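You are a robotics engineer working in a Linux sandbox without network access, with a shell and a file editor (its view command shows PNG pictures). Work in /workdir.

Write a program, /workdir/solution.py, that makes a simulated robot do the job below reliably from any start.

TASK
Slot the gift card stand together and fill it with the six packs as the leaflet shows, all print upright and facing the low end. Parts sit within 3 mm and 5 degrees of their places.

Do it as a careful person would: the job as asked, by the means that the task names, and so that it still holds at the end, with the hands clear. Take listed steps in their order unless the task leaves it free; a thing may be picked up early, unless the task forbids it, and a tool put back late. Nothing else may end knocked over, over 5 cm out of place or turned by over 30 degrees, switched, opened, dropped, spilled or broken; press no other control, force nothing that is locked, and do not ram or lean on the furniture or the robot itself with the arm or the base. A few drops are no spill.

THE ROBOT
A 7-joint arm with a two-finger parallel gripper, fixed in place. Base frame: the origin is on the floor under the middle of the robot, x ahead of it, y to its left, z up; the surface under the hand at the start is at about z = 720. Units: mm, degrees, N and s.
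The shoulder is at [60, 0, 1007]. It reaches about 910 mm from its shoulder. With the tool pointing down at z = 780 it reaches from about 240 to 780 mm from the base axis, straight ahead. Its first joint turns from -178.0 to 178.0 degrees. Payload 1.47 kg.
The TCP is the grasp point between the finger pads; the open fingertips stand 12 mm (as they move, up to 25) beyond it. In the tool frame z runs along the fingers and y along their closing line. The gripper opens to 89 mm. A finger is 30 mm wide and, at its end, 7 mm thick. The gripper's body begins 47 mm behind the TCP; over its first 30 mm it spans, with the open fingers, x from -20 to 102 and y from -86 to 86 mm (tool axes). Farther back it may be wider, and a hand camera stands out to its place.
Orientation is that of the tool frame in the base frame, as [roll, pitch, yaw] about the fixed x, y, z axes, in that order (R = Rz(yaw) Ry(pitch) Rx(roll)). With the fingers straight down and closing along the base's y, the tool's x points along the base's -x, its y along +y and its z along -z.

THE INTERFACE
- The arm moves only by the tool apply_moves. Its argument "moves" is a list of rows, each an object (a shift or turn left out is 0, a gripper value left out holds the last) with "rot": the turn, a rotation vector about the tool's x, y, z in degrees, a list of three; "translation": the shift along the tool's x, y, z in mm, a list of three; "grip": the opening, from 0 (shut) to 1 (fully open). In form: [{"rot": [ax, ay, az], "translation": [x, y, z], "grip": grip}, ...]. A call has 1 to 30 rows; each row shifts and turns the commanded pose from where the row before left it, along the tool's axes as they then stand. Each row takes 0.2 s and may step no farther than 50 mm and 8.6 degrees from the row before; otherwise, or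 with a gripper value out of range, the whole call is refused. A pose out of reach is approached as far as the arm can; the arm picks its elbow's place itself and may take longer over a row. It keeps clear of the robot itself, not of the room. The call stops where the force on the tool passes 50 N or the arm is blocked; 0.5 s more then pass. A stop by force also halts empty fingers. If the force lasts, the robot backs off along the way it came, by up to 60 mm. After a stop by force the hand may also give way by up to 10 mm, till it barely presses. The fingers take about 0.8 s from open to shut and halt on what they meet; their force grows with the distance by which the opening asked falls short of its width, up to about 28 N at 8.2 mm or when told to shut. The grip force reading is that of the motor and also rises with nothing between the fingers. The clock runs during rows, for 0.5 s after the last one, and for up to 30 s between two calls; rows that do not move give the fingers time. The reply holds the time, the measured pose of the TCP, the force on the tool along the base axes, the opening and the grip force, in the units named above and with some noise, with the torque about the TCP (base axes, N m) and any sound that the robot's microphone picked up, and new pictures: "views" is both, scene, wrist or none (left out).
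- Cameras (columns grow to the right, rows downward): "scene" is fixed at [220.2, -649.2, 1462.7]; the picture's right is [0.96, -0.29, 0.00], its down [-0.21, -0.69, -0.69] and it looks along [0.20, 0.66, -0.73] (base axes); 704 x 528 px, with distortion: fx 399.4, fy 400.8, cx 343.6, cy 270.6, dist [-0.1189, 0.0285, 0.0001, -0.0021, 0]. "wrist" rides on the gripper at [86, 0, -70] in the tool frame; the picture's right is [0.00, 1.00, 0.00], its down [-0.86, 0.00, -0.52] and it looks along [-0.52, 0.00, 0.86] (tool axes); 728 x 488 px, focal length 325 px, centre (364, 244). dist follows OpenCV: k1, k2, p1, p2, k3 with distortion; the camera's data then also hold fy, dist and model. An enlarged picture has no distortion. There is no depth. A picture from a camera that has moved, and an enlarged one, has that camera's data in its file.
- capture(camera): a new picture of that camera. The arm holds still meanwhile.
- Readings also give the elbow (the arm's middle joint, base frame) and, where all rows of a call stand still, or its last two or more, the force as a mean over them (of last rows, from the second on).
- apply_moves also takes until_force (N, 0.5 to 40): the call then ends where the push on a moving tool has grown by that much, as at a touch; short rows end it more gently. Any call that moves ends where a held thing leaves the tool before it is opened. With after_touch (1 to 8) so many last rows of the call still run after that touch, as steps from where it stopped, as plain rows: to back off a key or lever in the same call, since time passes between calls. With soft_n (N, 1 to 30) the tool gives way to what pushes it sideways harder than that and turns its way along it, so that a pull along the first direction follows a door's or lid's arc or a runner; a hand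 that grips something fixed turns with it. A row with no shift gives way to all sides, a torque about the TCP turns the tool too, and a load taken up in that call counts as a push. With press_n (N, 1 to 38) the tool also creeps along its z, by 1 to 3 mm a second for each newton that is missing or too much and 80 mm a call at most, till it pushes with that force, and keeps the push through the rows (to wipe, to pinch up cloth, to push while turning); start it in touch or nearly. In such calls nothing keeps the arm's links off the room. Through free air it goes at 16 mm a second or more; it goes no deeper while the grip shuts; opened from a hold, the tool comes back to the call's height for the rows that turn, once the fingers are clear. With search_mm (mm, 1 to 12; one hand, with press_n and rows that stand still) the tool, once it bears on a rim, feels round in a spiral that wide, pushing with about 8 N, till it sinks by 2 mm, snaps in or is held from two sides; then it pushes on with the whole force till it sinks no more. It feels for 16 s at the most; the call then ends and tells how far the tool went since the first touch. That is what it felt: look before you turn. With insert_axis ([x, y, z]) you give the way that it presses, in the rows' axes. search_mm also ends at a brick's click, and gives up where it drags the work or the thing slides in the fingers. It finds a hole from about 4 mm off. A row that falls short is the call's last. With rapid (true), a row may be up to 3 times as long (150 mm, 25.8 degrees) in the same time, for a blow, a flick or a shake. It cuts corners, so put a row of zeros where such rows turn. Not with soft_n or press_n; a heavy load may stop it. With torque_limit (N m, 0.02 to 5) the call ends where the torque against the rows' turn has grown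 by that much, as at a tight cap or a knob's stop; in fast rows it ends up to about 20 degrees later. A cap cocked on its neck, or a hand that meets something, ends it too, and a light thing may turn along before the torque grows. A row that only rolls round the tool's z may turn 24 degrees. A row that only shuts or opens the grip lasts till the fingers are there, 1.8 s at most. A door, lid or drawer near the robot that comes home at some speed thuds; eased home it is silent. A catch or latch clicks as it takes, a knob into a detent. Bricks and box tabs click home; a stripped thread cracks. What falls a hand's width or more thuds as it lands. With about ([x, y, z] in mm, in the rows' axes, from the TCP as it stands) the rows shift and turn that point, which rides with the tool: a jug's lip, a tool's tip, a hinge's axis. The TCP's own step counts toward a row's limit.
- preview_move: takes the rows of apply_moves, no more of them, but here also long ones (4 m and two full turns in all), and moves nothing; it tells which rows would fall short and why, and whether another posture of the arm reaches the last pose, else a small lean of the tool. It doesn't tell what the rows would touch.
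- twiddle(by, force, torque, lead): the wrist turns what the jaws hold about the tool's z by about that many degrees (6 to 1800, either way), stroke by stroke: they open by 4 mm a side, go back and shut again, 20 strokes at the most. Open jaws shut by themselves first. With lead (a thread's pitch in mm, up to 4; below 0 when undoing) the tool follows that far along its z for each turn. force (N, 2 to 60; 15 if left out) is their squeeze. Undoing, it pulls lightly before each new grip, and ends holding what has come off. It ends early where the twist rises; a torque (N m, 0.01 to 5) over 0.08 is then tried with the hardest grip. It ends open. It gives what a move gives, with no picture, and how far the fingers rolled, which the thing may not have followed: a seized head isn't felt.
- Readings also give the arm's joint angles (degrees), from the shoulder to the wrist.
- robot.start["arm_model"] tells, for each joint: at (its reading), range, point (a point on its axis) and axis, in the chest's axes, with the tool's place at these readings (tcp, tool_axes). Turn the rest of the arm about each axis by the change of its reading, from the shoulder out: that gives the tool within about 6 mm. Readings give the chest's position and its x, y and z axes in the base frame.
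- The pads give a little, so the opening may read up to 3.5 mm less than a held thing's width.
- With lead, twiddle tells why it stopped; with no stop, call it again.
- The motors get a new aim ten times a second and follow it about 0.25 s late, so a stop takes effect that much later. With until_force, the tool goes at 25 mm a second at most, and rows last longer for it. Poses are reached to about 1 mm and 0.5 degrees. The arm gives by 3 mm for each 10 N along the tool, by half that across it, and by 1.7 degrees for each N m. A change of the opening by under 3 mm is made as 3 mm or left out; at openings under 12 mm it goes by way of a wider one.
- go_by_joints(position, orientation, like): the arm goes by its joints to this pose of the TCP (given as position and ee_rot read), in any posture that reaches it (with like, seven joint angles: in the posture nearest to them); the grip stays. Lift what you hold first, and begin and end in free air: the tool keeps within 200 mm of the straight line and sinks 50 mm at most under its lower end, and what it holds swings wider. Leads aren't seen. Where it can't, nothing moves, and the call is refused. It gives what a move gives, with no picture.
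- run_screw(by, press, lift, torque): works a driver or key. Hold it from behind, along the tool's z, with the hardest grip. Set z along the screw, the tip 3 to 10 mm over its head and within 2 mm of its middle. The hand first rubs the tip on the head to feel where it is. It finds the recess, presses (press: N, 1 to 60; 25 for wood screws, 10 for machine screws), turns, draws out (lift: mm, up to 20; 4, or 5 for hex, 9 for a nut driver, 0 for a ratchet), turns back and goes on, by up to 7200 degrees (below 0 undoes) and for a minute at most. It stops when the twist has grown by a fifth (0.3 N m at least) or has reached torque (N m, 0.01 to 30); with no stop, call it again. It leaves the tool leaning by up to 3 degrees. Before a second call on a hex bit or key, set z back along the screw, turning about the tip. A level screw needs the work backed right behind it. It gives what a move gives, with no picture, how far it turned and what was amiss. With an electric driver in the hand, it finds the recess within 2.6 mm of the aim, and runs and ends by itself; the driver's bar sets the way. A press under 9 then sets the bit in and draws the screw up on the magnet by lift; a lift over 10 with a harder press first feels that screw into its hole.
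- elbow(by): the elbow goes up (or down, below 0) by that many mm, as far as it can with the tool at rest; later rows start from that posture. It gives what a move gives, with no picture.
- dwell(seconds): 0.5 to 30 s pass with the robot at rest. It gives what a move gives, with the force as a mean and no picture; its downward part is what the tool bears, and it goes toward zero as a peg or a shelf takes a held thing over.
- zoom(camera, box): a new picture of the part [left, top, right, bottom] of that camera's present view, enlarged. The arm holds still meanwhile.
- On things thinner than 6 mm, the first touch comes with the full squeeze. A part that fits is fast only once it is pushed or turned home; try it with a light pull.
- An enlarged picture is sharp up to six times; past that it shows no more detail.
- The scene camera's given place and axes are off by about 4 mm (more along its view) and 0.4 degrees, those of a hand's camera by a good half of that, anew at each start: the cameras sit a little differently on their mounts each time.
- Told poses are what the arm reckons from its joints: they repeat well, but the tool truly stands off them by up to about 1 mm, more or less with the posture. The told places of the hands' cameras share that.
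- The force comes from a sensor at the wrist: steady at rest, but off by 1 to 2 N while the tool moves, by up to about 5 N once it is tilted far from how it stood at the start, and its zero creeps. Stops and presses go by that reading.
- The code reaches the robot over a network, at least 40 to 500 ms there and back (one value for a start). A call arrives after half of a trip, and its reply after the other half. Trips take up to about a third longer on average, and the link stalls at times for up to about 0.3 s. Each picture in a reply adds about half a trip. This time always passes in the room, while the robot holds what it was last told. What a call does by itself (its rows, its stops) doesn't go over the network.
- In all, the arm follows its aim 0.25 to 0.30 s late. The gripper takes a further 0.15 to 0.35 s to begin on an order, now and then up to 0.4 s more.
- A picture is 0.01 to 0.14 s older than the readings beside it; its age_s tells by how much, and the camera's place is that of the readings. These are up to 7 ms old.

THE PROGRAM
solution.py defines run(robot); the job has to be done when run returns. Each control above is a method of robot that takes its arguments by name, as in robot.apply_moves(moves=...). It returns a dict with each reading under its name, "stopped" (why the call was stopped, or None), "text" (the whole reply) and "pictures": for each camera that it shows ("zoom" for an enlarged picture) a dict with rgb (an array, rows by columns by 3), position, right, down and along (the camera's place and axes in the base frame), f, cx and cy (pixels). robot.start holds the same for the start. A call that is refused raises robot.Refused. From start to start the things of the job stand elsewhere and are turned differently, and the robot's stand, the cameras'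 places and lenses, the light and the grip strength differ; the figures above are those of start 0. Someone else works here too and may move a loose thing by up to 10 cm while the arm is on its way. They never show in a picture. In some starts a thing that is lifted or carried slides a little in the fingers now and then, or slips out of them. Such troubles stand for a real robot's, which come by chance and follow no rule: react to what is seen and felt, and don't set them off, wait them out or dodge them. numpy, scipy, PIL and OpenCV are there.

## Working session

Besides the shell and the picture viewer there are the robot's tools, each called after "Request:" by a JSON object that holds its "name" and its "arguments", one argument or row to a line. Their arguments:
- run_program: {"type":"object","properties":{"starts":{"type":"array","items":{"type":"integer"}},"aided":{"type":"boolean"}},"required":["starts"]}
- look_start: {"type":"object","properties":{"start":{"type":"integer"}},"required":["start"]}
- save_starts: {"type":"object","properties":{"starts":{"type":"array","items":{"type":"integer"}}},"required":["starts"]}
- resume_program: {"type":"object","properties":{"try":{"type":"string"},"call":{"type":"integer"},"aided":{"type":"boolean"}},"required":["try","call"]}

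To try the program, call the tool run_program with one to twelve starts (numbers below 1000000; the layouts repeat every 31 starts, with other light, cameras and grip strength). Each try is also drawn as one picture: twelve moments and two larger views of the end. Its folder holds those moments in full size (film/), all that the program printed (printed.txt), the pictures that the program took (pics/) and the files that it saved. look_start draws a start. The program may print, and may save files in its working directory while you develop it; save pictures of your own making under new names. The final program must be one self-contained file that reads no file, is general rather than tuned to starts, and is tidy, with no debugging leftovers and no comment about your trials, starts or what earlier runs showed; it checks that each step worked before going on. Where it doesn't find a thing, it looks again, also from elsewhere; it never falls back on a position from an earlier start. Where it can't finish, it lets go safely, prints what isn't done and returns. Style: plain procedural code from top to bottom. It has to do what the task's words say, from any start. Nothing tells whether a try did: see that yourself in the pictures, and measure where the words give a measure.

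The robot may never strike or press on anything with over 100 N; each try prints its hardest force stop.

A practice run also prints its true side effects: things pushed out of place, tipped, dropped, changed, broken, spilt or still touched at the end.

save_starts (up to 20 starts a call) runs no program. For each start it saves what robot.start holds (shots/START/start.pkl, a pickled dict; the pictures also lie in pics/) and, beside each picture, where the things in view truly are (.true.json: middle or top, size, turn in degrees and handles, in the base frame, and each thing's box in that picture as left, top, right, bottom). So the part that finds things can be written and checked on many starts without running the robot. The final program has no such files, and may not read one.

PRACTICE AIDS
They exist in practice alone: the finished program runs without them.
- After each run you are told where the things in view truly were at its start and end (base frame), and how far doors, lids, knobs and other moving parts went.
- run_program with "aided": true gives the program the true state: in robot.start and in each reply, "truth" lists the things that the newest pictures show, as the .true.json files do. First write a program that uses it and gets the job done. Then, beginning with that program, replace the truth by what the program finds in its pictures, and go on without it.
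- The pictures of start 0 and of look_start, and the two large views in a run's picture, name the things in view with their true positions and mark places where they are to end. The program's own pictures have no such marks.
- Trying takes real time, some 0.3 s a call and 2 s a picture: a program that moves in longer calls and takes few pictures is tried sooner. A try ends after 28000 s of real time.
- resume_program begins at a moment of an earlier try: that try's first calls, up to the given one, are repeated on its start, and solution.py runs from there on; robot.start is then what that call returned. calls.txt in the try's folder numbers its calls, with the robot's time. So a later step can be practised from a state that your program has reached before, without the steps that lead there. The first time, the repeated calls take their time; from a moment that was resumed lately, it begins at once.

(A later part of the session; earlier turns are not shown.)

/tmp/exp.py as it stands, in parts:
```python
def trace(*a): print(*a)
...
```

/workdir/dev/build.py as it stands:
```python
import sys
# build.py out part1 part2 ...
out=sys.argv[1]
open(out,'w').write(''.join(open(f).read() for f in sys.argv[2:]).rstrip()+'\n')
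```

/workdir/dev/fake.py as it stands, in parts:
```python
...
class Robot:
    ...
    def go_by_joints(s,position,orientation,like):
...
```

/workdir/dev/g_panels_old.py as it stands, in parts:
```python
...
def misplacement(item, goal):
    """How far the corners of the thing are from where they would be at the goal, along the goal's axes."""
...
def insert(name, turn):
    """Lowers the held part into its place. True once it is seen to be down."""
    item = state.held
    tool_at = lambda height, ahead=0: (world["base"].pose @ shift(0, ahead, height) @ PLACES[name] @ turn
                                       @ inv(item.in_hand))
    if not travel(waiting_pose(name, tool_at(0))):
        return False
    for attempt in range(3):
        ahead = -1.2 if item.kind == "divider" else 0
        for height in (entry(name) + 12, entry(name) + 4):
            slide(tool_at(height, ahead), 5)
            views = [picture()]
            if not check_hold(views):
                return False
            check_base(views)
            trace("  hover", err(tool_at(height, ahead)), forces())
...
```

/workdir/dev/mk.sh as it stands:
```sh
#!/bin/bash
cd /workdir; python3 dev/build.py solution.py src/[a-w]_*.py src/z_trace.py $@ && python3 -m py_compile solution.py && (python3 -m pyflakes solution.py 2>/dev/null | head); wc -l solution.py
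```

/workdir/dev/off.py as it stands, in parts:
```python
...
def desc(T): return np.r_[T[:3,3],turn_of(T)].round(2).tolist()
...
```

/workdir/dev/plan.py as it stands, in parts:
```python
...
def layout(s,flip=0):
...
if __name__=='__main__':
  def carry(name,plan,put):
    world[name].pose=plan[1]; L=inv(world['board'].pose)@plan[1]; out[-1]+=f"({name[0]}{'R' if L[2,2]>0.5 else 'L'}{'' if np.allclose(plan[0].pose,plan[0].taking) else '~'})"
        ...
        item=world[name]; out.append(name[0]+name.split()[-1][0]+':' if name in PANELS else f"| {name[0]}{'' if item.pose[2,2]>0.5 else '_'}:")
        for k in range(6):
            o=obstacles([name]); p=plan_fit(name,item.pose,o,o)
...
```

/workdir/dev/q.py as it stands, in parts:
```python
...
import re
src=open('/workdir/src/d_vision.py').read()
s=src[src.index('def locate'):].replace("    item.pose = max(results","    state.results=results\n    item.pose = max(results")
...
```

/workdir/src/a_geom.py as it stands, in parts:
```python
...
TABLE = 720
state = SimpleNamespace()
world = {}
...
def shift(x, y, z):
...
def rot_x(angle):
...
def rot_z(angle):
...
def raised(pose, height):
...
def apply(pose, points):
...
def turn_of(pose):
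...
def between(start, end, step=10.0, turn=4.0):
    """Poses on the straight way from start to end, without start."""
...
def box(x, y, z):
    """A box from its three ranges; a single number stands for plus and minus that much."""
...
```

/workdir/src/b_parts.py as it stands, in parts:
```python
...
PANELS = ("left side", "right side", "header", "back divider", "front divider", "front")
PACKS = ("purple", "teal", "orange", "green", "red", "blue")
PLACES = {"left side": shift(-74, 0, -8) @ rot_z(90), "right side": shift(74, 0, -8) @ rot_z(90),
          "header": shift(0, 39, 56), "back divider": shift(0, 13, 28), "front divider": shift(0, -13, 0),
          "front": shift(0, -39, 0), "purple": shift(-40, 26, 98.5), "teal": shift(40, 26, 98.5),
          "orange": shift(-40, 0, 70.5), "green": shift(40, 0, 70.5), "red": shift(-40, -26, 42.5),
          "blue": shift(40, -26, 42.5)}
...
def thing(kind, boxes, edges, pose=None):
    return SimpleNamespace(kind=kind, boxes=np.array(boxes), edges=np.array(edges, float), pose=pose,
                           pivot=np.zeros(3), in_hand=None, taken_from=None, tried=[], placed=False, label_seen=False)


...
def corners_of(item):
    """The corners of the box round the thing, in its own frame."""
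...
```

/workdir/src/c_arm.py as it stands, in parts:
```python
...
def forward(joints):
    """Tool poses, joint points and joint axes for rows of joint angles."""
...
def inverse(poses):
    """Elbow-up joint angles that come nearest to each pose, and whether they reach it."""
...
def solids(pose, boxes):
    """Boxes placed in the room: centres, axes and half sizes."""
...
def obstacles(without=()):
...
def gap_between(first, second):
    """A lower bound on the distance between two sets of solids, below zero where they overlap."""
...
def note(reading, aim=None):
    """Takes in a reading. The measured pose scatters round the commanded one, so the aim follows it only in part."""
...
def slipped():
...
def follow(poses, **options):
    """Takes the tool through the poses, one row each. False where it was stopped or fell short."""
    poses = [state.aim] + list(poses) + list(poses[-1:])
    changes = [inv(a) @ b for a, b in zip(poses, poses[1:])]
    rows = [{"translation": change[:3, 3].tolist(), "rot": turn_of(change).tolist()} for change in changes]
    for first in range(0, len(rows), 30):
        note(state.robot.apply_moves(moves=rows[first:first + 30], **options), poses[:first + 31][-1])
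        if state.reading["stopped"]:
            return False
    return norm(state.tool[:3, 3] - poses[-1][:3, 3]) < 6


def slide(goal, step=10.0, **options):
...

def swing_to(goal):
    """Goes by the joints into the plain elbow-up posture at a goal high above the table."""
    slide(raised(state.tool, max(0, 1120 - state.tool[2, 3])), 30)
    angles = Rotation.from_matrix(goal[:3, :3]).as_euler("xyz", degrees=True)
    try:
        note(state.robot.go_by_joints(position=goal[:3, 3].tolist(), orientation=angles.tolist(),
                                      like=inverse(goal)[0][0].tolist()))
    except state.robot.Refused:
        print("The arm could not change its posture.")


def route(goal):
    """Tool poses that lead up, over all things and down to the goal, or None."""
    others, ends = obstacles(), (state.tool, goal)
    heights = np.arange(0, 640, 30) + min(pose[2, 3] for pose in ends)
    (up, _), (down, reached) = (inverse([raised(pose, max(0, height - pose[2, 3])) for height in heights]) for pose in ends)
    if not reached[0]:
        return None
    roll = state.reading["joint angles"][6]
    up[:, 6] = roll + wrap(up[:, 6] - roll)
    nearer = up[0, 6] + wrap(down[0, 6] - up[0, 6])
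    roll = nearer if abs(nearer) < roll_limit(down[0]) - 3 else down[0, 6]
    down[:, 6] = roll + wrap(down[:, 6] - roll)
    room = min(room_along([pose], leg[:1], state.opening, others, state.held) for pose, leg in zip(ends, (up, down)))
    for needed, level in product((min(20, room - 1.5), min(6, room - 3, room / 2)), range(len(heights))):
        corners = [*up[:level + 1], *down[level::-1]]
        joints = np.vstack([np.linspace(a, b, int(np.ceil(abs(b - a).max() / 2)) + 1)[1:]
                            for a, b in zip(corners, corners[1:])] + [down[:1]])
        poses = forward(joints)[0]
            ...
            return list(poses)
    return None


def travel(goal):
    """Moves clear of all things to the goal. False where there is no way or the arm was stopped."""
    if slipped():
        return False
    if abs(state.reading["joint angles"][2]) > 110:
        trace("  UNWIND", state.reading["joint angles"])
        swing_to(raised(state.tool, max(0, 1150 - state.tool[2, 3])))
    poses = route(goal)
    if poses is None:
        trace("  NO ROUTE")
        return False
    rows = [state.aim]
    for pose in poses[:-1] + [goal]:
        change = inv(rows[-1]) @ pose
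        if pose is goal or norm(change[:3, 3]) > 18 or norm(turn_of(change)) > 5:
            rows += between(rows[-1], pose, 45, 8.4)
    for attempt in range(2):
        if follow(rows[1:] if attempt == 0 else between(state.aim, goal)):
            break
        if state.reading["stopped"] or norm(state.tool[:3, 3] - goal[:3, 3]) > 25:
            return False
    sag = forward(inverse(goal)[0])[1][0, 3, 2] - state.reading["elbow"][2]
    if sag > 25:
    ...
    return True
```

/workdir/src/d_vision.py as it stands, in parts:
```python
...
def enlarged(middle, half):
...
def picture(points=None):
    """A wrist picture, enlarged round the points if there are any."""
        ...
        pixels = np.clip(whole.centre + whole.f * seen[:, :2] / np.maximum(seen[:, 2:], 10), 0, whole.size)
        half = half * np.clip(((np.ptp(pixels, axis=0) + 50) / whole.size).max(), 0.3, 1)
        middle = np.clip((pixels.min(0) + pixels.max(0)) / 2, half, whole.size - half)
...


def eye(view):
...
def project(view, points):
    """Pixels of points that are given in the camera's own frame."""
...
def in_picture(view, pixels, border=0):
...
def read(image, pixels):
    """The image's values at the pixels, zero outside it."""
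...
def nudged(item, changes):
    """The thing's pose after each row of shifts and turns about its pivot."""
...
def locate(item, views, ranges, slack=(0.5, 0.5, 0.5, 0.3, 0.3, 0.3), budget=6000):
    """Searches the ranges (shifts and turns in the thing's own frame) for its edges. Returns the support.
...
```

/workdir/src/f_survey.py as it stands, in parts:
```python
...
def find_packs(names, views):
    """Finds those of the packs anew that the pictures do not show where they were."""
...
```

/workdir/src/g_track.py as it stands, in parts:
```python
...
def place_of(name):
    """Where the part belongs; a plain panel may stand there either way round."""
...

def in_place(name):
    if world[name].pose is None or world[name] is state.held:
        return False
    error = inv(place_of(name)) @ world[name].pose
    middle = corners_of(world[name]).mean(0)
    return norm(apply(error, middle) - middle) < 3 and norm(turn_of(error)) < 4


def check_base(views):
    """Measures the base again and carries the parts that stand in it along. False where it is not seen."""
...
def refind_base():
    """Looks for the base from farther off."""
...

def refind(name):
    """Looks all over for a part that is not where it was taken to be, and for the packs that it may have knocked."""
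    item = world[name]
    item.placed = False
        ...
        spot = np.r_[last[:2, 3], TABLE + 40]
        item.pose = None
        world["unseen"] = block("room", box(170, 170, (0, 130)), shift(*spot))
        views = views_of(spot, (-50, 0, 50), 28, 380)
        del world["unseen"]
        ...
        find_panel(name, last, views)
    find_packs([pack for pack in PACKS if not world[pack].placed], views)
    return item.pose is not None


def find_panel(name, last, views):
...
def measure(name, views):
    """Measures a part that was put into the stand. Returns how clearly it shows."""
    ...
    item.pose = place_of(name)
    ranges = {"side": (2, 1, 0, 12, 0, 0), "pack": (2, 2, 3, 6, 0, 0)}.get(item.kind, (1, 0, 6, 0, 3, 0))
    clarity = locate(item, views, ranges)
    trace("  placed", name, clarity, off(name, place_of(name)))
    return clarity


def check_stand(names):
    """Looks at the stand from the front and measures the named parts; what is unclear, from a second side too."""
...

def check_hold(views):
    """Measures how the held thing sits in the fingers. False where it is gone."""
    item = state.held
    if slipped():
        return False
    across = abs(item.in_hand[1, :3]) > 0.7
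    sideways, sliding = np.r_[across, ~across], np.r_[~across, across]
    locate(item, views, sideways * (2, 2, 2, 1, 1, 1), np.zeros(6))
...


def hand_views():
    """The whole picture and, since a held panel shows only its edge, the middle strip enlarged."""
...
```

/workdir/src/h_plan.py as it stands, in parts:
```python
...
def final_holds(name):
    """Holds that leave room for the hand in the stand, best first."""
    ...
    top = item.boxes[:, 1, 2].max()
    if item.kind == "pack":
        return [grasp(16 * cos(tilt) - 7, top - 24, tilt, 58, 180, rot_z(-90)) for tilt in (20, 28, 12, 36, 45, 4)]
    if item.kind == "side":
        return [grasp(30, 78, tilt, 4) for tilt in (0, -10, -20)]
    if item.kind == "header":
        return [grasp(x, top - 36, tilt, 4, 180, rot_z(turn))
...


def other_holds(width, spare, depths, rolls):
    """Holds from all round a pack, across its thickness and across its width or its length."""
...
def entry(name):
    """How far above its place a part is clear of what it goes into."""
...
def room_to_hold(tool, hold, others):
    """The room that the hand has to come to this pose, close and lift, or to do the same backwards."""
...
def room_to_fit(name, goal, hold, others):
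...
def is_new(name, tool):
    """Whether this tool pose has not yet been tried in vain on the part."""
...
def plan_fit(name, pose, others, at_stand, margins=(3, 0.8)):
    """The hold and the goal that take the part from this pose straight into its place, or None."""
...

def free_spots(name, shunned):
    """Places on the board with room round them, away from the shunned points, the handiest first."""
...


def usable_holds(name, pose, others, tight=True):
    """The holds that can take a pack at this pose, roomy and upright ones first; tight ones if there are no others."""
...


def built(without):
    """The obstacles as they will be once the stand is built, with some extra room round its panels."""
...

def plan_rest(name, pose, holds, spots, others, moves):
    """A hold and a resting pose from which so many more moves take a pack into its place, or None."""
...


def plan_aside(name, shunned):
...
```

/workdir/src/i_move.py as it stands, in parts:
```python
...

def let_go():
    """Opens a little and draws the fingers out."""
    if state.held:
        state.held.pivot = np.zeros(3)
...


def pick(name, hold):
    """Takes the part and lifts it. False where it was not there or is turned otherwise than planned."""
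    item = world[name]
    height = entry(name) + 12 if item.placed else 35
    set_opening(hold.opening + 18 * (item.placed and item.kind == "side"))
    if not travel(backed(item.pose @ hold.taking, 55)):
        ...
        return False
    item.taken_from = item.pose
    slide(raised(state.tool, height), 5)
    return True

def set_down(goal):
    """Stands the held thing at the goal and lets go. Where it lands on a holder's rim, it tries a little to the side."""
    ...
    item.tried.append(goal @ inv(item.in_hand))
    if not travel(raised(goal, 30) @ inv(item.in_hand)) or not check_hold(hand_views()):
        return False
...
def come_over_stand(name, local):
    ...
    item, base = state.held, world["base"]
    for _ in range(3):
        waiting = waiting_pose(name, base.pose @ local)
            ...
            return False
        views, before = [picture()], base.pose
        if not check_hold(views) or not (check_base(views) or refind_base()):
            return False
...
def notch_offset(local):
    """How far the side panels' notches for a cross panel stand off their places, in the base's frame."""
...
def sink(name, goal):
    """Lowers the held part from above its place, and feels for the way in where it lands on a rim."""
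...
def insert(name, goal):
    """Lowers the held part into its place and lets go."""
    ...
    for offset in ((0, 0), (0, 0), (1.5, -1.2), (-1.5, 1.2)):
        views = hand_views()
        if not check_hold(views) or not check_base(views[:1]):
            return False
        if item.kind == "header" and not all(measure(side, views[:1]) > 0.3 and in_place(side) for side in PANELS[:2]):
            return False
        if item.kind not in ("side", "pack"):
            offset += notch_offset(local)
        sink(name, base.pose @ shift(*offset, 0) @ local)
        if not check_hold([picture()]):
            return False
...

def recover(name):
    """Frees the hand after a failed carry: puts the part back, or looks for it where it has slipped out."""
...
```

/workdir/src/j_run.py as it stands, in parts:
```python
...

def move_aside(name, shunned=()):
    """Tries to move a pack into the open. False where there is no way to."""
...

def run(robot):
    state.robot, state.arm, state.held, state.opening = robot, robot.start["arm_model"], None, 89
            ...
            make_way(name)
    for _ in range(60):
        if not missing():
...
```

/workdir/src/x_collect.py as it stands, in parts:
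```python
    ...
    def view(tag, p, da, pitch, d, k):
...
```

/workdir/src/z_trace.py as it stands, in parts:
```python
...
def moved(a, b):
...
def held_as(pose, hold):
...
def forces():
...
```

```bash
cd /workdir; cp -r src src_020; python3 - <<'E'
import re
def sub(f,a,b,n=1):
    s=open('src/'+f).read(); assert s.count(a)>=1,(f,a); open('src/'+f,'w').write(s.replace(a,b) if n==0 else s.replace(a,b,n))
def cut(f,a,b,new):
    s=open('src/'+f).read(); i=s.index(a); j=s.index(b,i) if b else len(s); open('src/'+f,'w').write(s[:i]+new+s[j:])

sub('b_parts.py',"""                           pivot=np.zeros(3), in_hand=None, taken_from=None, tried=[], placed=False, label_seen=False)""",
"""                           pivot=np.zeros(3), in_hand=None, taken_from=None, tried=[], nudges=0,
                           placed=False, label_seen=False)""")

# ---- arm
sub('c_arm.py',"""    return norm(state.tool[:3, 3] - poses[-1][:3, 3]) < 6
""","""    miss = inv(state.tool) @ poses[-1]
    return norm(miss[:3, 3]) < 6 and norm(turn_of(miss)) < 3
""")
cut('c_arm.py','def swing_to','def route','''def swing_to(goal):
    """Goes by the joints into the plain elbow-up posture at a goal high above the table. False where it cannot."""
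    slide(raised(state.tool, max(0, 1120 - state.tool[2, 3])), 30)
    angles = Rotation.from_matrix(goal[:3, :3]).as_euler("xyz", degrees=True)
    try:
        note(state.robot.go_by_joints(position=goal[:3, 3].tolist(), orientation=angles.tolist(),
                                      like=inverse(goal)[0][0].tolist()))
    except state.robot.Refused:
        return False
    return True


def unwind():
    """Brings the first and third joints back where the arm has wound them up against each other."""
    away = (state.tool[:3, 3] - state.shoulder) * (1, 1, 0)
    for distance, height in ((0, 1150), (150, 1220), (250, 1220), (80, 1300), (250, 1320)):
        goal = shift(*away / norm(away) * distance) @ raised(state.tool, max(0, height - state.tool[2, 3]))
        if inverse(goal)[1][0] and swing_to(goal):
            break
    trace("  UNWIND", distance, height, state.reading["joint angles"])


''')
cut('c_arm.py','def travel',None,'''def travel(goal):
    """Moves clear of all things to the goal. False where there is no way or the arm was stopped."""
    for attempt in range(3):
        if not slipped() and abs(state.reading["joint angles"][2]) > 110:
            unwind()
        poses = None if slipped() else route(goal)
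        if poses is None:
            trace("  NO ROUTE")
            return False
        rows = [state.aim]
        for pose in poses[:-1] + [goal]:
            change = inv(rows[-1]) @ pose
            if pose is goal or norm(change[:3, 3]) > 18 or norm(turn_of(change)) > 5:
                rows += between(rows[-1], pose, 45, 8.4)
        arrived = follow(rows[1:])
        if state.reading["stopped"] or arrived and abs(state.reading["joint angles"][0]) < 160:
            break
    sag = forward(inverse(goal)[0])[1][0, 3, 2] - state.reading["elbow"][2]
    if arrived and sag > 25:
        note(state.robot.elbow(by=float(sag)))
    return arrived
''')
sub('c_arm.py',"for attempt in range(3):","for _ in range(3):")

# ---- vision
sub('d_vision.py',".max(), 0.3, 1)",".max(), 0.2, 1)")

# ---- tracking
sub('g_track.py','''def in_place(name):
    if world[name].pose is None or world[name] is state.held:
        return False
    error = inv(place_of(name)) @ world[name].pose
    middle = corners_of(world[name]).mean(0)
    return norm(apply(error, middle) - middle) < 3 and norm(turn_of(error)) < 4
''','''def misplacement(name):
    """The way from the part's middle to where that belongs."""
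    middle = corners_of(world[name]).mean(0)
    return apply(place_of(name), middle) - apply(world[name].pose, middle)


def in_place(name, within=3):
    item = world[name]
    return item.placed and norm(misplacement(name)) < within and norm(turn_of(inv(place_of(name)) @ item.pose)) < 4.5
''')
sub('g_track.py','''        item.pose = None
        world["unseen"]''','''        item.pose = None
        slide(raised(state.tool, max(0, TABLE + 220 - state.tool[2, 3])), 20, until_force=10)
        world["unseen"]''')
sub('g_track.py','''    find_packs([pack for pack in PACKS if not world[pack].placed], views)
    return item.pose is not None
''','''    find_packs([pack for pack in PACKS if not world[pack].placed], views)
    item.placed = item.pose is not None and norm(misplacement(name)) < 12
    return item.pose is not None
''')
sub('g_track.py','''    ranges = {"side": (2, 1, 0, 12, 0, 0), "pack": (2, 2, 3, 6, 0, 0)}.get(item.kind, (1, 0, 6, 0, 3, 0))
    clarity = locate(item, views, ranges)
''','''    if item.kind == "pack":
        clarity = locate(item, views, (2, 3, 0, 6, 0, 0), (2, 2, 0.1, 0.5, 0.1, 1))
    else:
        clarity = locate(item, views, (2, 1, 0, 12, 0, 0) if item.kind == "side" else (4, 0, 6, 0, 3, 0))
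''')
sub('g_track.py','''            refind(name)
            world[name].placed = in_place(name)
''','''            refind(name)
''')
cut('g_track.py','def check_hold',None,'''def edge_rise(item, view, spots):
    """How much higher than it was taken to be a held panel's top edge lies at these spots, going by its width."""
    across = np.arange(-3.2, 3.21, 0.02)
    pixels = project(view, apply(inv(eye(view)) @ item.pose, spots[:, None] + across[:, None] * (0, 1, 0)))
    inside = in_picture(view, pixels, 3).all(1)
    rises = []
    for line in pixels[inside]:
        profile = sum(read(view.image, line + (0, row)) for row in (-2, 0, 2))
        slope = norm(np.gradient(profile, axis=0), axis=1)
        ends = []
        for half in (slope[210:], slope[110::-1]):
            first = np.argmax(half > 0.5 * half.max())
            peak = np.maximum(0, half[first:first + 16] - 0.5 * half[first:first + 16].max())
            ends.append(across[210 + first:226 + first] @ peak / (peak.sum() + 1e-9))
        rises.append(1 - 4 / max(1, sum(ends) - 0.65 * 6.4 / norm(line[-1] - line[0])))
    return np.median(rises or [0]) * (apply(inv(item.pose), eye(view)[:3, 3]) - spots[0])[2]


def follow_droop(item):
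    """Follows a low panel, which shows only its top edge: it sinks and droops by its weight, or is tipped up."""
    side = np.sign(item.pivot[0])
    spots = np.array([(side * x, 0, item.boxes[:, 1, 2].max()) for x in range(10, 31)])
    rise = edge_rise(item, picture(apply(item.pose, spots)), spots)
    trace("  rise", rise)
    if abs(rise) > 2.5:
        sinking = 0.45 * min(0, rise)
        tipping = np.degrees((rise - sinking) / (item.pivot[0] - spots[:, 0].mean()))
        item.pose = nudged(item, np.array([[0, 0, sinking, 0, tipping, 0]]))[0]


def check_hold():
    """Measures how the held thing sits in the fingers. Returns the picture, or None where the thing is gone."""
    item, size = state.held, state.whole_view.size
    if slipped():
        return None
    views = [picture()]
    if item.kind in ("side", "header"):
        views += [enlarged(size * (0.5, row), size / 4) for row in (0.25, 0.75)]
    across = abs(item.in_hand[1, :3]) > 0.7
    sideways, sliding = np.r_[across, ~across], np.r_[~across, across] * (1 if item.kind == "pack" else 0.2, 1, 1, 1, 1, 1)
    locate(item, views, sideways * (2, 2, 2, 1, 1, 1), np.zeros(6))
    before = item.pose
    if item.kind in ("divider", "front"):
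        follow_droop(item)
    else:
        for ranges, needed in (((8, 8, 8, 7, 7, 7), 0.5), ((20, 20, 20, 25, 25, 25), 0.35)):
            clarity = locate(item, views, sliding * ranges, sideways * 0.35, 20000)
            trace("  hold", clarity, moved(before @ shift(*item.pivot), item.pose @ shift(*item.pivot)))
            if clarity > needed:
                break
            item.pose = before
    item.in_hand = inv(state.tool) @ item.pose
    return views[0]
''')

# ---- planning
cut('h_plan.py','def free_spots','def usable_holds','''def resting_poses(name, shunned):
    """Poses in which a pack can stand or lie on the board, away from the shunned points, the handiest first."""
    others, standing = obstacles([name]), obstacles([name, "board"])
    ranked, spots = [], []
    for u, v in product(range(-320, 321, 20), range(-100, 101, 20)):
        pose = world["board"].pose @ shift(u, v, 0)
        if abs(u) > 170 and gap_between(solids(pose, box(36, 36, (2, 90))[None]), others) > 0.5:
            room = gap_between(solids(pose, box(70, 70, (2, 90))[None]), standing)
            room -= sum(max(0, 180 - norm(pose[:2, 3] - point[:2])) for point in shunned)
            ranked.append((abs(norm(pose[:2, 3] - state.shoulder[:2]) - 470) - 4 * room, pose))
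    for _, pose in sorted(ranked, key=lambda entry: entry[0]):
        if all(norm((pose - spot)[:3, 3]) > 60 for spot in spots):
            spots.append(pose)
    rests = [shift(0, 0, 42.5), shift(0, 0, 9) @ rot_z(180) @ rot_x(-90), shift(0, 0, 9) @ rot_x(90)]
    yaws = sorted(range(-150, 181, 30), key=abs)
    poses = [spot @ rot_z(yaw) @ rest for rest, spot, yaw in product(rests, spots[:8], yaws)]
    return [pose for pose in poses if gap_between(solids(raised(pose, 5), world[name].boxes), others) > 4.5]


''')
cut('h_plan.py','def plan_rest',None,'''def plan_aside(name, shunned=(), anywhere=False):
    """The hold and the resting pose that begin the shortest chain of moves which takes a pack into its place.

    Where there is no such chain, it gives None or, if told so, any move into the open.
    """
    others, later, at_stand = obstacles([name]), built([name]), obstacles(PANELS + (name,))
    rests, unused = resting_poses(name, shunned), other_holds(58, 16, [16], [0])
    carried = [(hold, None) for hold in usable_holds(name, world[name].pose, others)]
    any_move = None

    def suits(hold, rest):
        return room_to_hold(rest @ hold.pose, hold, others) > 1 and is_new(name, rest @ hold.pose)

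    for _ in range(3):
        reached, left = [], []
        for rest in rests:
            move = next((first or (hold, rest) for hold, first in carried if suits(hold, rest)), None)
            if move and plan_fit(name, rest, later, at_stand, [3]):
                return move
            any_move = any_move or move
            (reached if move else left).append((rest, move))
        others, rests = later, [rest for rest, _ in left]
        firsts = [next((move for rest, move in reached if suits(hold, rest)), None) for hold in unused]
        carried = [(hold, first) for hold, first in zip(unused, firsts) if first]
        unused = [hold for hold, first in zip(unused, firsts) if not first]
    return any_move if anywhere else None


def in_the_way(name):
    """The loose packs that keep the hand from the part or from its place, the likeliest first."""
    item = world[name]
    loose = [other for other in PACKS if other != name and not world[other].placed and world[other].pose is not None]
    loose.sort(key=lambda other: min(norm((world[other].pose - pose)[:3, 3]) for pose in (item.pose, place_of(name))))

    def ways_without(names):
        others = obstacles([name] + names)
        if item.kind != "pack":
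            return bool(plan_fit(name, item.pose, others, others))
        fitting = [hold for hold in final_holds(name) if room_to_fit(name, place_of(name), hold, others) > 0.8]
        taking = usable_holds(name, item.pose, others, False)
        return len(fitting) + len(taking) + bool(taking or usable_holds(name, item.pose, others))

    ways = ways_without([])
    singly = [other for other in loose[:3] if ways_without([other]) > ways]
    return singly or (loose[:3] if ways_without(loose) > ways else [])
''')

# ---- moving parts
sub('i_move.py','''def pick(name, hold):
    """Takes the part and lifts it. False where it was not there or is turned otherwise than planned."""
    item = world[name]
    height = entry(name) + 12 if item.placed else 35
''','''def take(name, hold):
    """Comes to the part and grips it. False where it was not there or is turned otherwise than planned."""
    item = world[name]
''')
sub('i_move.py','''    item.taken_from = item.pose
    slide(raised(state.tool, height), 5)
''','''    item.taken_from = item.pose
''')
sub('i_move.py',"not check_hold(hand_views()):","not check_hold():")
sub('i_move.py','''        views, before = [picture()], base.pose
        if not check_hold(views) or not (check_base(views) or refind_base()):''','''        view, before = check_hold(), base.pose
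        if not view or not (check_base([view]) or refind_base()):''')
sub('i_move.py','''        views = hand_views()
        if not check_hold(views) or not check_base(views[:1]):
            return False
        if item.kind == "header" and not all(measure(side, views[:1]) > 0.3 and in_place(side) for side in PANELS[:2]):
            return False
        if item.kind not in ("side", "pack"):
            offset += notch_offset(local)
        sink(name, base.pose @ shift(*offset, 0) @ local)
        if not check_hold([picture()]):''','''        view = check_hold()
        if not view or not check_base([view]):
            return False
        if item.kind == "header" and not all(measure(side, [view]) > 0.3 and in_place(side) for side in PANELS[:2]):
            return False
        aim = np.add(offset, (0, 0) if item.kind == "side" else (0, 1) if item.kind == "pack" else notch_offset(local))
        sink(name, base.pose @ shift(*aim, 0) @ local)
        if not check_hold():''')
cut('i_move.py','def recover',None,'''def carry(name, hold, put):
    """Takes the part to where put leaves it. Failing that, it puts it back, or looks for it where it has slipped out."""
    item = world[name]
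    height = entry(name) + 12 if item.placed else 35
    if not take(name, hold):
        return False
    slide(raised(state.tool, height), 5)
    if put():
        return True
    if not set_down(item.taken_from):
        trace("  LOST", name, forces())
        let_go()
        item.tried.clear()
    refind(name)
    return False


def nudge(name, hold):
    """Shifts a part that sits off centre in the stand; the header takes leaning side panels along."""
    item, way = world[name], misplacement(name)
    item.nudges += 1
    trace("NUDGE", name, way)
    if take(name, hold):
        slide(shift(*way[:2], 0.5) @ state.tool, 0.7, until_force=6)
        let_go()
        item.placed = True
''')
sub('i_move.py','''    item = state.held
    item.tried.append(goal @ inv(item.in_hand))
    if not travel''','''    item = state.held
    if slipped():
        return False
    item.tried.append(goal @ inv(item.in_hand))
    if not travel''')
sub('i_move.py','''        let_go()
        item.tried.clear()
''','''        let_go()
''')

cut('j_run.py','def move_aside','def run(','''def move_aside(name, plan):
    """Tries to move a pack as planned. False where there is no plan."""
    trace("ASIDE", name, plan and held_as(world[name].pose, plan[0]), plan and moved(world["board"].pose, plan[1]))
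    if plan:
        carry(name, plan[0], lambda: set_down(plan[1]))
    return bool(plan)


def make_way(name):
    """Moves the pack itself to where it can be taken better, or else one that is in the part's way."""
    item = world[name]
    if item.kind == "pack" and move_aside(name, plan_aside(name)):
        return True
    for other in in_the_way(name):
        if move_aside(other, plan_aside(other, [item.pose[:3, 3], world[other].pose[:3, 3]], True)):
            return True
    return item.kind == "pack" and not item.placed and len(item.tried) < 8 and move_aside(name, plan_aside(name, (), True))


def work_on(name):
    """Takes one step towards getting the part into its place. False where there is none to take."""
    item = world[name]
    if item.pose is None:
        return refind(name) or refind(name)
    others = obstacles([name])
    plan = plan_fit(name, item.pose, others, others)
    trace("PART", name, plan and held_as(item.pose, plan[0]))
    if not plan:
        return make_way(name)
    if item.kind in ("header", "pack") and in_place(name, 7):
        nudge(name, plan[0])
    elif not carry(name, plan[0], lambda: insert(name, plan[1])):
        return True
    check_stand([name] if item.kind == "pack" else {name, *PANELS[:3]})
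    return True


def next_part(hopeless):
    """The first part that is not yet in the stand, or not well enough."""
    for name in PANELS + PACKS:
        item = world[name]
        if item.kind in ("header", "pack"):
            within = 2 if item.nudges < 3 else 7
        else:
            within = 7 if world["header"].placed else 3
        if name not in hopeless and not in_place(name, within):
            return name
    return None


''')
cut('j_run.py','    for _ in range(60)',None,'''    hopeless = []
    for _ in range(60):
        if not next_part(hopeless):
            check_stand(PANELS + PACKS)
        name = next_part(hopeless)
        if name and not work_on(name):
            hopeless.append(name)
        if not name or name in hopeless and not world[name].placed:
            break
    slide(raised(state.tool, max(0, TABLE + 300 - state.tool[2, 3])), 20, until_force=10)
    missing = [name for name in PANELS + PACKS if not in_place(name)]
    print("Not in place: " + ", ".join(missing) if missing else "The stand is built and filled.")
''')
E
bash dev/mk.sh
cd dev; sed -i 's/def carry(name,plan,put):/def move_aside(name,plan):\n    if not plan: return False\n    world[name].tried.append(plan[1]@plan[0].pose)/; s/^  ns\[.carry.\]=carry;/    return True\n  ns["move_aside"]=move_aside;/' plan.py; sed -n '/__main__/,$p' plan.py | head -8; timeout 500 python3 plan.py 1 0 9 20 24 6 2>&1 | tail
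```

```text
1611 solution.py
if __name__=='__main__':
  def move_aside(name,plan):
    if not plan: return False
    world[name].tried.append(plan[1]@plan[0].pose)
    world[name].pose=plan[1]; L=inv(world['board'].pose)@plan[1]; out[-1]+=f"({name[0]}{'R' if L[2,2]>0.5 else 'L'}{'' if np.allclose(plan[0].pose,plan[0].taking) else '~'})"
    return True
  ns["move_aside"]=move_aside; ns['trace']=lambda *a:None
  for s in map(int,sys.argv[2:]):
0 5s pre ls:F0 rs:F0 hh:F15 bd:F62t fd:F62 ff:F62 | p:(pR)F20 | t:F20 | o:F20 | g_:(gL)F28 | r:(rR)F12 | b:F12
9 19s pre(gR)(pL) ls:F0 rs:F0 hh:F15 bd:F62t fd:F40 ff:F48 | p_:(pL)(pR)F20 | t:F20 | o:F20 | g:F12 | r:F12 | b:(bR)F20
20 3s pre ls:F0 rs:F0 hh:F15 bd:F62t fd:F62 ff:F62 | p:F20 | t_:(tR)F20 | o:F20 | g:(gR)F20 | r:F4 | b:F20
24 16s pre(bR)(tL) ls:F0 rs:F0 hh:F15 bd:F62 fd:F62 ff:F55 | p:F20 | t_:(tR)F20 | o:F20 | g:(gR)F20 | r:F12 | b:F12
6 83s pre ls:F0 rs:F0 hh:F15 bd:F62t fd:F48t ff:F48 | p_:(gR)(pL)(pL)(pL)(pL~)(pR)FAIL | t:(tR)F20 | o:F20 | g:F12 | r:F12 | b_:(bR)F20
```

```bash
cd /workdir/dev; cat > q7.py <<'E'
from plan import *
packs,P=layout(6,1)
for n in PANELS: world[n].pose=world['base'].pose@PLACES[n]; world[n].placed=True
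B=world['board'].pose; name='purple'
print(desc(inv(B)@world[name].pose),world[name].pose.round(2))
others, later, at_stand = obstacles([name]), built([name]), obstacles(PANELS + (name,))
rests=resting_poses(name,()); H=other_holds(58,16,[16],[0]); print(len(rests),len(H))
print([held_as(world[name].pose,h) for h in usable_holds(name,world[name].pose,others)])
print([round(room_to_fit(name,place_of(name),h,at_stand),1) for h in final_holds(name)])
t=time.time()
F=np.array([[room_to_hold(r@h.pose,h,later)>1 for h in H] for r in rests]); print(time.time()-t)
ready=np.array([bool(plan_fit(name,r,later,at_stand,[3])) for r in rests])
kind=np.array([0 if r[2,2]>.5 else 1 if r[2,1]<0 else 2 for r in rests])
for k in range(3):
    print('kind',k,(kind==k).sum(),'ready',ready[kind==k].sum(),{(round(float(np.degrees(np.arctan2(h.pose[1,2],-h.pose[2,2])))),h.width,j):int(F[kind==k,j].sum()) for j,h in enumerate(H) if F[kind==k,j].any()})
print({tuple((inv(B)@r)[:2,3].round()) for r in rests})
E
python3 q7.py | sed 's/np.float64//g'
```

```text
[-249.53, 194.76, 5.0, -82.94, -41.35, 41.35] [[ 9.90e-01 -0.00e+00 -1.40e-01  5.16e+02]
 [ 1.40e-01  0.00e+00  9.90e-01  6.22e+02]
 [ 0.00e+00 -1.00e+00  0.00e+00  7.34e+02]
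 [ 0.00e+00  0.00e+00  0.00e+00  1.00e+00]]
216 120
['w58 z[-0.0, 0.97, 0.26] cam[0.0, -0.3, 1.0] plumb15']
[40.0, -inf, 40.0, -inf, -inf, 0.9]
60.01247048377991
kind 0 96 ready 37 {(0, 18, 40): 15, (-60, 58, 41): 13, (0, 18, 42): 8, (-60, 58, 43): 6, (0, 18, 44): 23, (-45, 58, 45): 22, (0, 18, 46): 24, (-45, 58, 47): 23, (0, 18, 48): 33, (-30, 58, 49): 32, (0, 18, 50): 30, (-30, 58, 51): 29, (0, 18, 52): 35, (-15, 58, 53): 35, (0, 18, 54): 29, (-15, 58, 55): 30, (0, 18, 56): 32, (0, 58, 57): 32, (0, 18, 58): 32, (0, 58, 59): 32, (0, 18, 60): 29, (15, 58, 61): 30, (0, 18, 62): 35, (15, 58, 63): 35, (0, 18, 64): 30, (30, 58, 65): 29, (0, 18, 66): 33, (30, 58, 67): 32, (0, 18, 68): 24, (45, 58, 69): 23, (0, 18, 70): 23, (45, 58, 71): 22, (0, 18, 72): 8, (60, 58, 73): 6, (0, 18, 74): 15, (60, 58, 75): 13}
kind 1 60 ready 0 {(30, 58, 65): 5, (45, 58, 69): 5, (60, 58, 73): 8, (60, 58, 75): 7, (75, 58, 77): 5, (75, 58, 78): 6, (75, 58, 79): 2, (75, 58, 81): 4, (75, 58, 82): 4, (75, 58, 83): 4, (90, 58, 86): 1, (90, 58, 87): 2, (90, 58, 90): 2, (90, 58, 91): 1, (105, 58, 93): 4, (105, 58, 94): 4, (105, 58, 95): 4, (105, 58, 97): 5, (105, 58, 98): 2, (105, 58, 99): 6, (120, 58, 101): 7, (120, 58, 103): 8, (135, 58, 107): 5, (150, 58, 111): 5}
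kind 2 60 ready 0 {(-150, 58, 5): 5, (-135, 58, 9): 5, (-120, 58, 13): 8, (-120, 58, 15): 7, (-105, 58, 17): 5, (-105, 58, 18): 2, (-105, 58, 19): 6, (-105, 58, 21): 4, (-105, 58, 22): 4, (-105, 58, 23): 4, (-90, 58, 26): 2, (-90, 58, 27): 1, (-90, 58, 30): 1, (-90, 58, 31): 2, (-75, 58, 33): 4, (-75, 58, 34): 4, (-75, 58, 35): 4, (-75, 58, 37): 5, (-75, 58, 38): 6, (-75, 58, 39): 2, (-60, 58, 41): 7, (-60, 58, 43): 8, (-45, 58, 47): 5, (-30, 58, 51): 5}
{((180.0), (100.0)), ((260.0), (100.0)), ((-180.0), (100.0)), ((320.0), (100.0)), ((-240.0), (-100.0)), ((180.0), (40.0)), ((260.0), (40.0)), ((320.0), (40.0))}
```

```bash
cd /workdir; sed -i 's/product(range(-320, 321, 20), range(-100, 101, 20))/product(range(-340, 341, 20), range(-120, 121, 20))/' src/h_plan.py; cd dev; python3 q7.py | sed 's/np.float64//g' | tail -4 | cut -c1-700; sed -i 's/for k in range(6)/for k in range(8)/' plan.py; (timeout 560 python3 plan.py 1 6 9 10 23 29 24 > /tmp/p1 2>&1 &  timeout 500 python3 plan.py 3 6 9 10 23 29 24 > /tmp/p2 2>&1; wait); cat /tmp/p1 /tmp/p2
```

```text
kind 0 96 ready 71 {(0, 18, 40): 26, (-60, 58, 41): 25, (0, 18, 42): 21, (-60, 58, 43): 21, (0, 18, 44): 35, (-45, 58, 45): 34, (0, 18, 46): 34, (-45, 58, 47): 34, (0, 18, 48): 47, (-30, 58, 49): 48, (0, 18, 50): 44, (-30, 58, 51): 44, (0, 18, 52): 65, (-15, 58, 53): 65, (0, 18, 54): 65, (-15, 58, 55): 65, (0, 18, 56): 68, (0, 58, 57): 68, (0, 18, 58): 68, (0, 58, 59): 68, (0, 18, 60): 65, (15, 58, 61): 65, (0, 18, 62): 65, (15, 58, 63): 65, (0, 18, 64): 44, (30, 58, 65): 44, (0, 18, 66): 47, (30, 58, 67): 48, (0, 18, 68): 34, (45, 58, 69): 34, (0, 18, 70): 35, (45, 58, 71): 34, (0, 18, 72): 21, (60, 58, 73): 21, (0, 18, 74): 26, (60, 58, 75): 25}
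kind 1 56 ready 0 {(30, 58, 65): 8, (45, 58, 69): 13, (45, 58, 71): 8, (60, 58, 73): 11, (60, 58, 75): 11, (75, 58, 77): 16, (75, 58, 78): 13, (75, 58, 79): 19, (75, 58, 81): 12, (75, 58, 82): 11, (75, 58, 83): 16, (90, 58, 85): 21, (90, 58, 86): 24, (90, 58, 87): 25, (90, 58, 89): 21, (90, 58, 90): 25, (90, 58, 91): 24, (105, 58, 93): 12, (105, 58, 94): 16, (105, 58, 95): 10, (105, 58, 97): 17, (105, 58, 98): 19, (105, 58, 99): 14, (120, 58, 101): 11, (120, 58, 103): 11, (135, 58, 105): 8, (135, 58, 107): 12, (150, 58, 111): 8}
kind 2 56 ready 0 {(-150, 58, 5): 8, (-135, 58, 9): 12, (-135, 58, 11): 8, (-120, 58, 13): 11, (-120, 58, 15): 11, (-105, 58, 17): 16, (-105, 58, 18): 19, (-105, 58, 19): 13, (-105, 58, 21): 12, (-105, 58, 22): 16, (-105, 58, 23): 10, (-90, 58, 25): 21, (-90, 58, 26): 25, (-90, 58, 27): 24, (-90, 58, 29): 21, (-90, 58, 30): 24, (-90, 58, 31): 25, (-75, 58, 33): 12, (-75, 58, 34): 10, (-75, 58, 35): 16, (-75, 58, 37): 16, (-75, 58, 38): 14, (-75, 58, 39): 19, (-60, 58, 41): 11, (-60, 58, 43): 11, (-45, 58, 45): 8, (-45, 58, 47): 13, (-30, 58, 51): 8}
{((180.0), (100.0)), ((180.0), (40.0)), ((180.0), (-120.0)), ((-180.0), (-120.0)), ((-240.0), (-120.0)), ((260.0), (-120.0)), ((320.0), (-120.0)), ((260.0), (40.0))}
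6 5s pre ls:F0 rs:F0 hh:F15 bd:F62t fd:F48t ff:F48 | p_:(pL)(pR)F20 | t:(tR)F20 | o:F20 | g:F20 | r:F12 | b_:(bR)F20
9 6s pre(pL) ls:F0 rs:F0 hh:F15 bd:F62t fd:F40 ff:F48 | p_:(pR)F20 | t:F20 | o:F20 | g:F20 | r:F12 | b:(bR)F20
10 5s pre ls:F0 rs:F0 hh:F11 bd:F62t fd:F48t ff:F40 | p:(pR)F12 | t:(tR)F12 | o:F20 | g:F20 | r:F20 | b:F20
23 4s pre(gR) ls:F0 rs:F0 hh:F15 bd:F62t fd:F55 ff:F62 | p:F20 | t:(tR)F20 | o:F20 | g:F20 | r:F12 | b:F20
29 3s pre ls:F0 rs:F0 hh:F15 bd:F62t fd:F48t ff:F48 | p:F20 | t:F20 | o:F12 | g:F20 | r:F12 | b:F20
24 25s pre(bR)(tL) ls:F0 rs:F0 hh:F15 bd:F62 fd:F62 ff:F55 | p:F20 | t_:(tL)(tR)F12 | o:F20 | g:(gR)F12 | r:F12 | b:F12
6 5s pre ls:F0 rs:F0 hh:F15 bd:F62t fd:F48t ff:F48 | p_:(pL)(pR)F20 | t:(tR)F20 | o:F20 | g:F20 | r:F12 | b_:(bR)F20
9 6s pre(pL) ls:F0 rs:F0 hh:F15 bd:F62t fd:F40 ff:F48 | p_:(pR)F20 | t:F20 | o:F20 | g:F20 | r:F12 | b:(bR)F20
10 5s pre ls:F0 rs:F0 hh:F11 bd:F62t fd:F48t ff:F40 | p:(pR)F12 | t:(tR)F12 | o:F20 | g:F20 | r:F20 | b:F20
23 4s pre(gR) ls:F0 rs:F0 hh:F15 bd:F62t fd:F55 ff:F62 | p:F20 | t:(tR)F20 | o:F20 | g:F20 | r:F12 | b:F20
29 3s pre ls:F0 rs:F0 hh:F15 bd:F62t fd:F48t ff:F48 | p:F20 | t:F20 | o:F12 | g:F20 | r:F12 | b:F20
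24 16s pre(bR)(tR) ls:F0 rs:F0 hh:F15 bd:F62 fd:F62 ff:F55 | p:F20 | t:F12 | o:F20 | g:(gR)F12 | r:F12 | b:F12
```

```bash
cd /workdir; bash dev/mk.sh
```

```text
1611 solution.py
```

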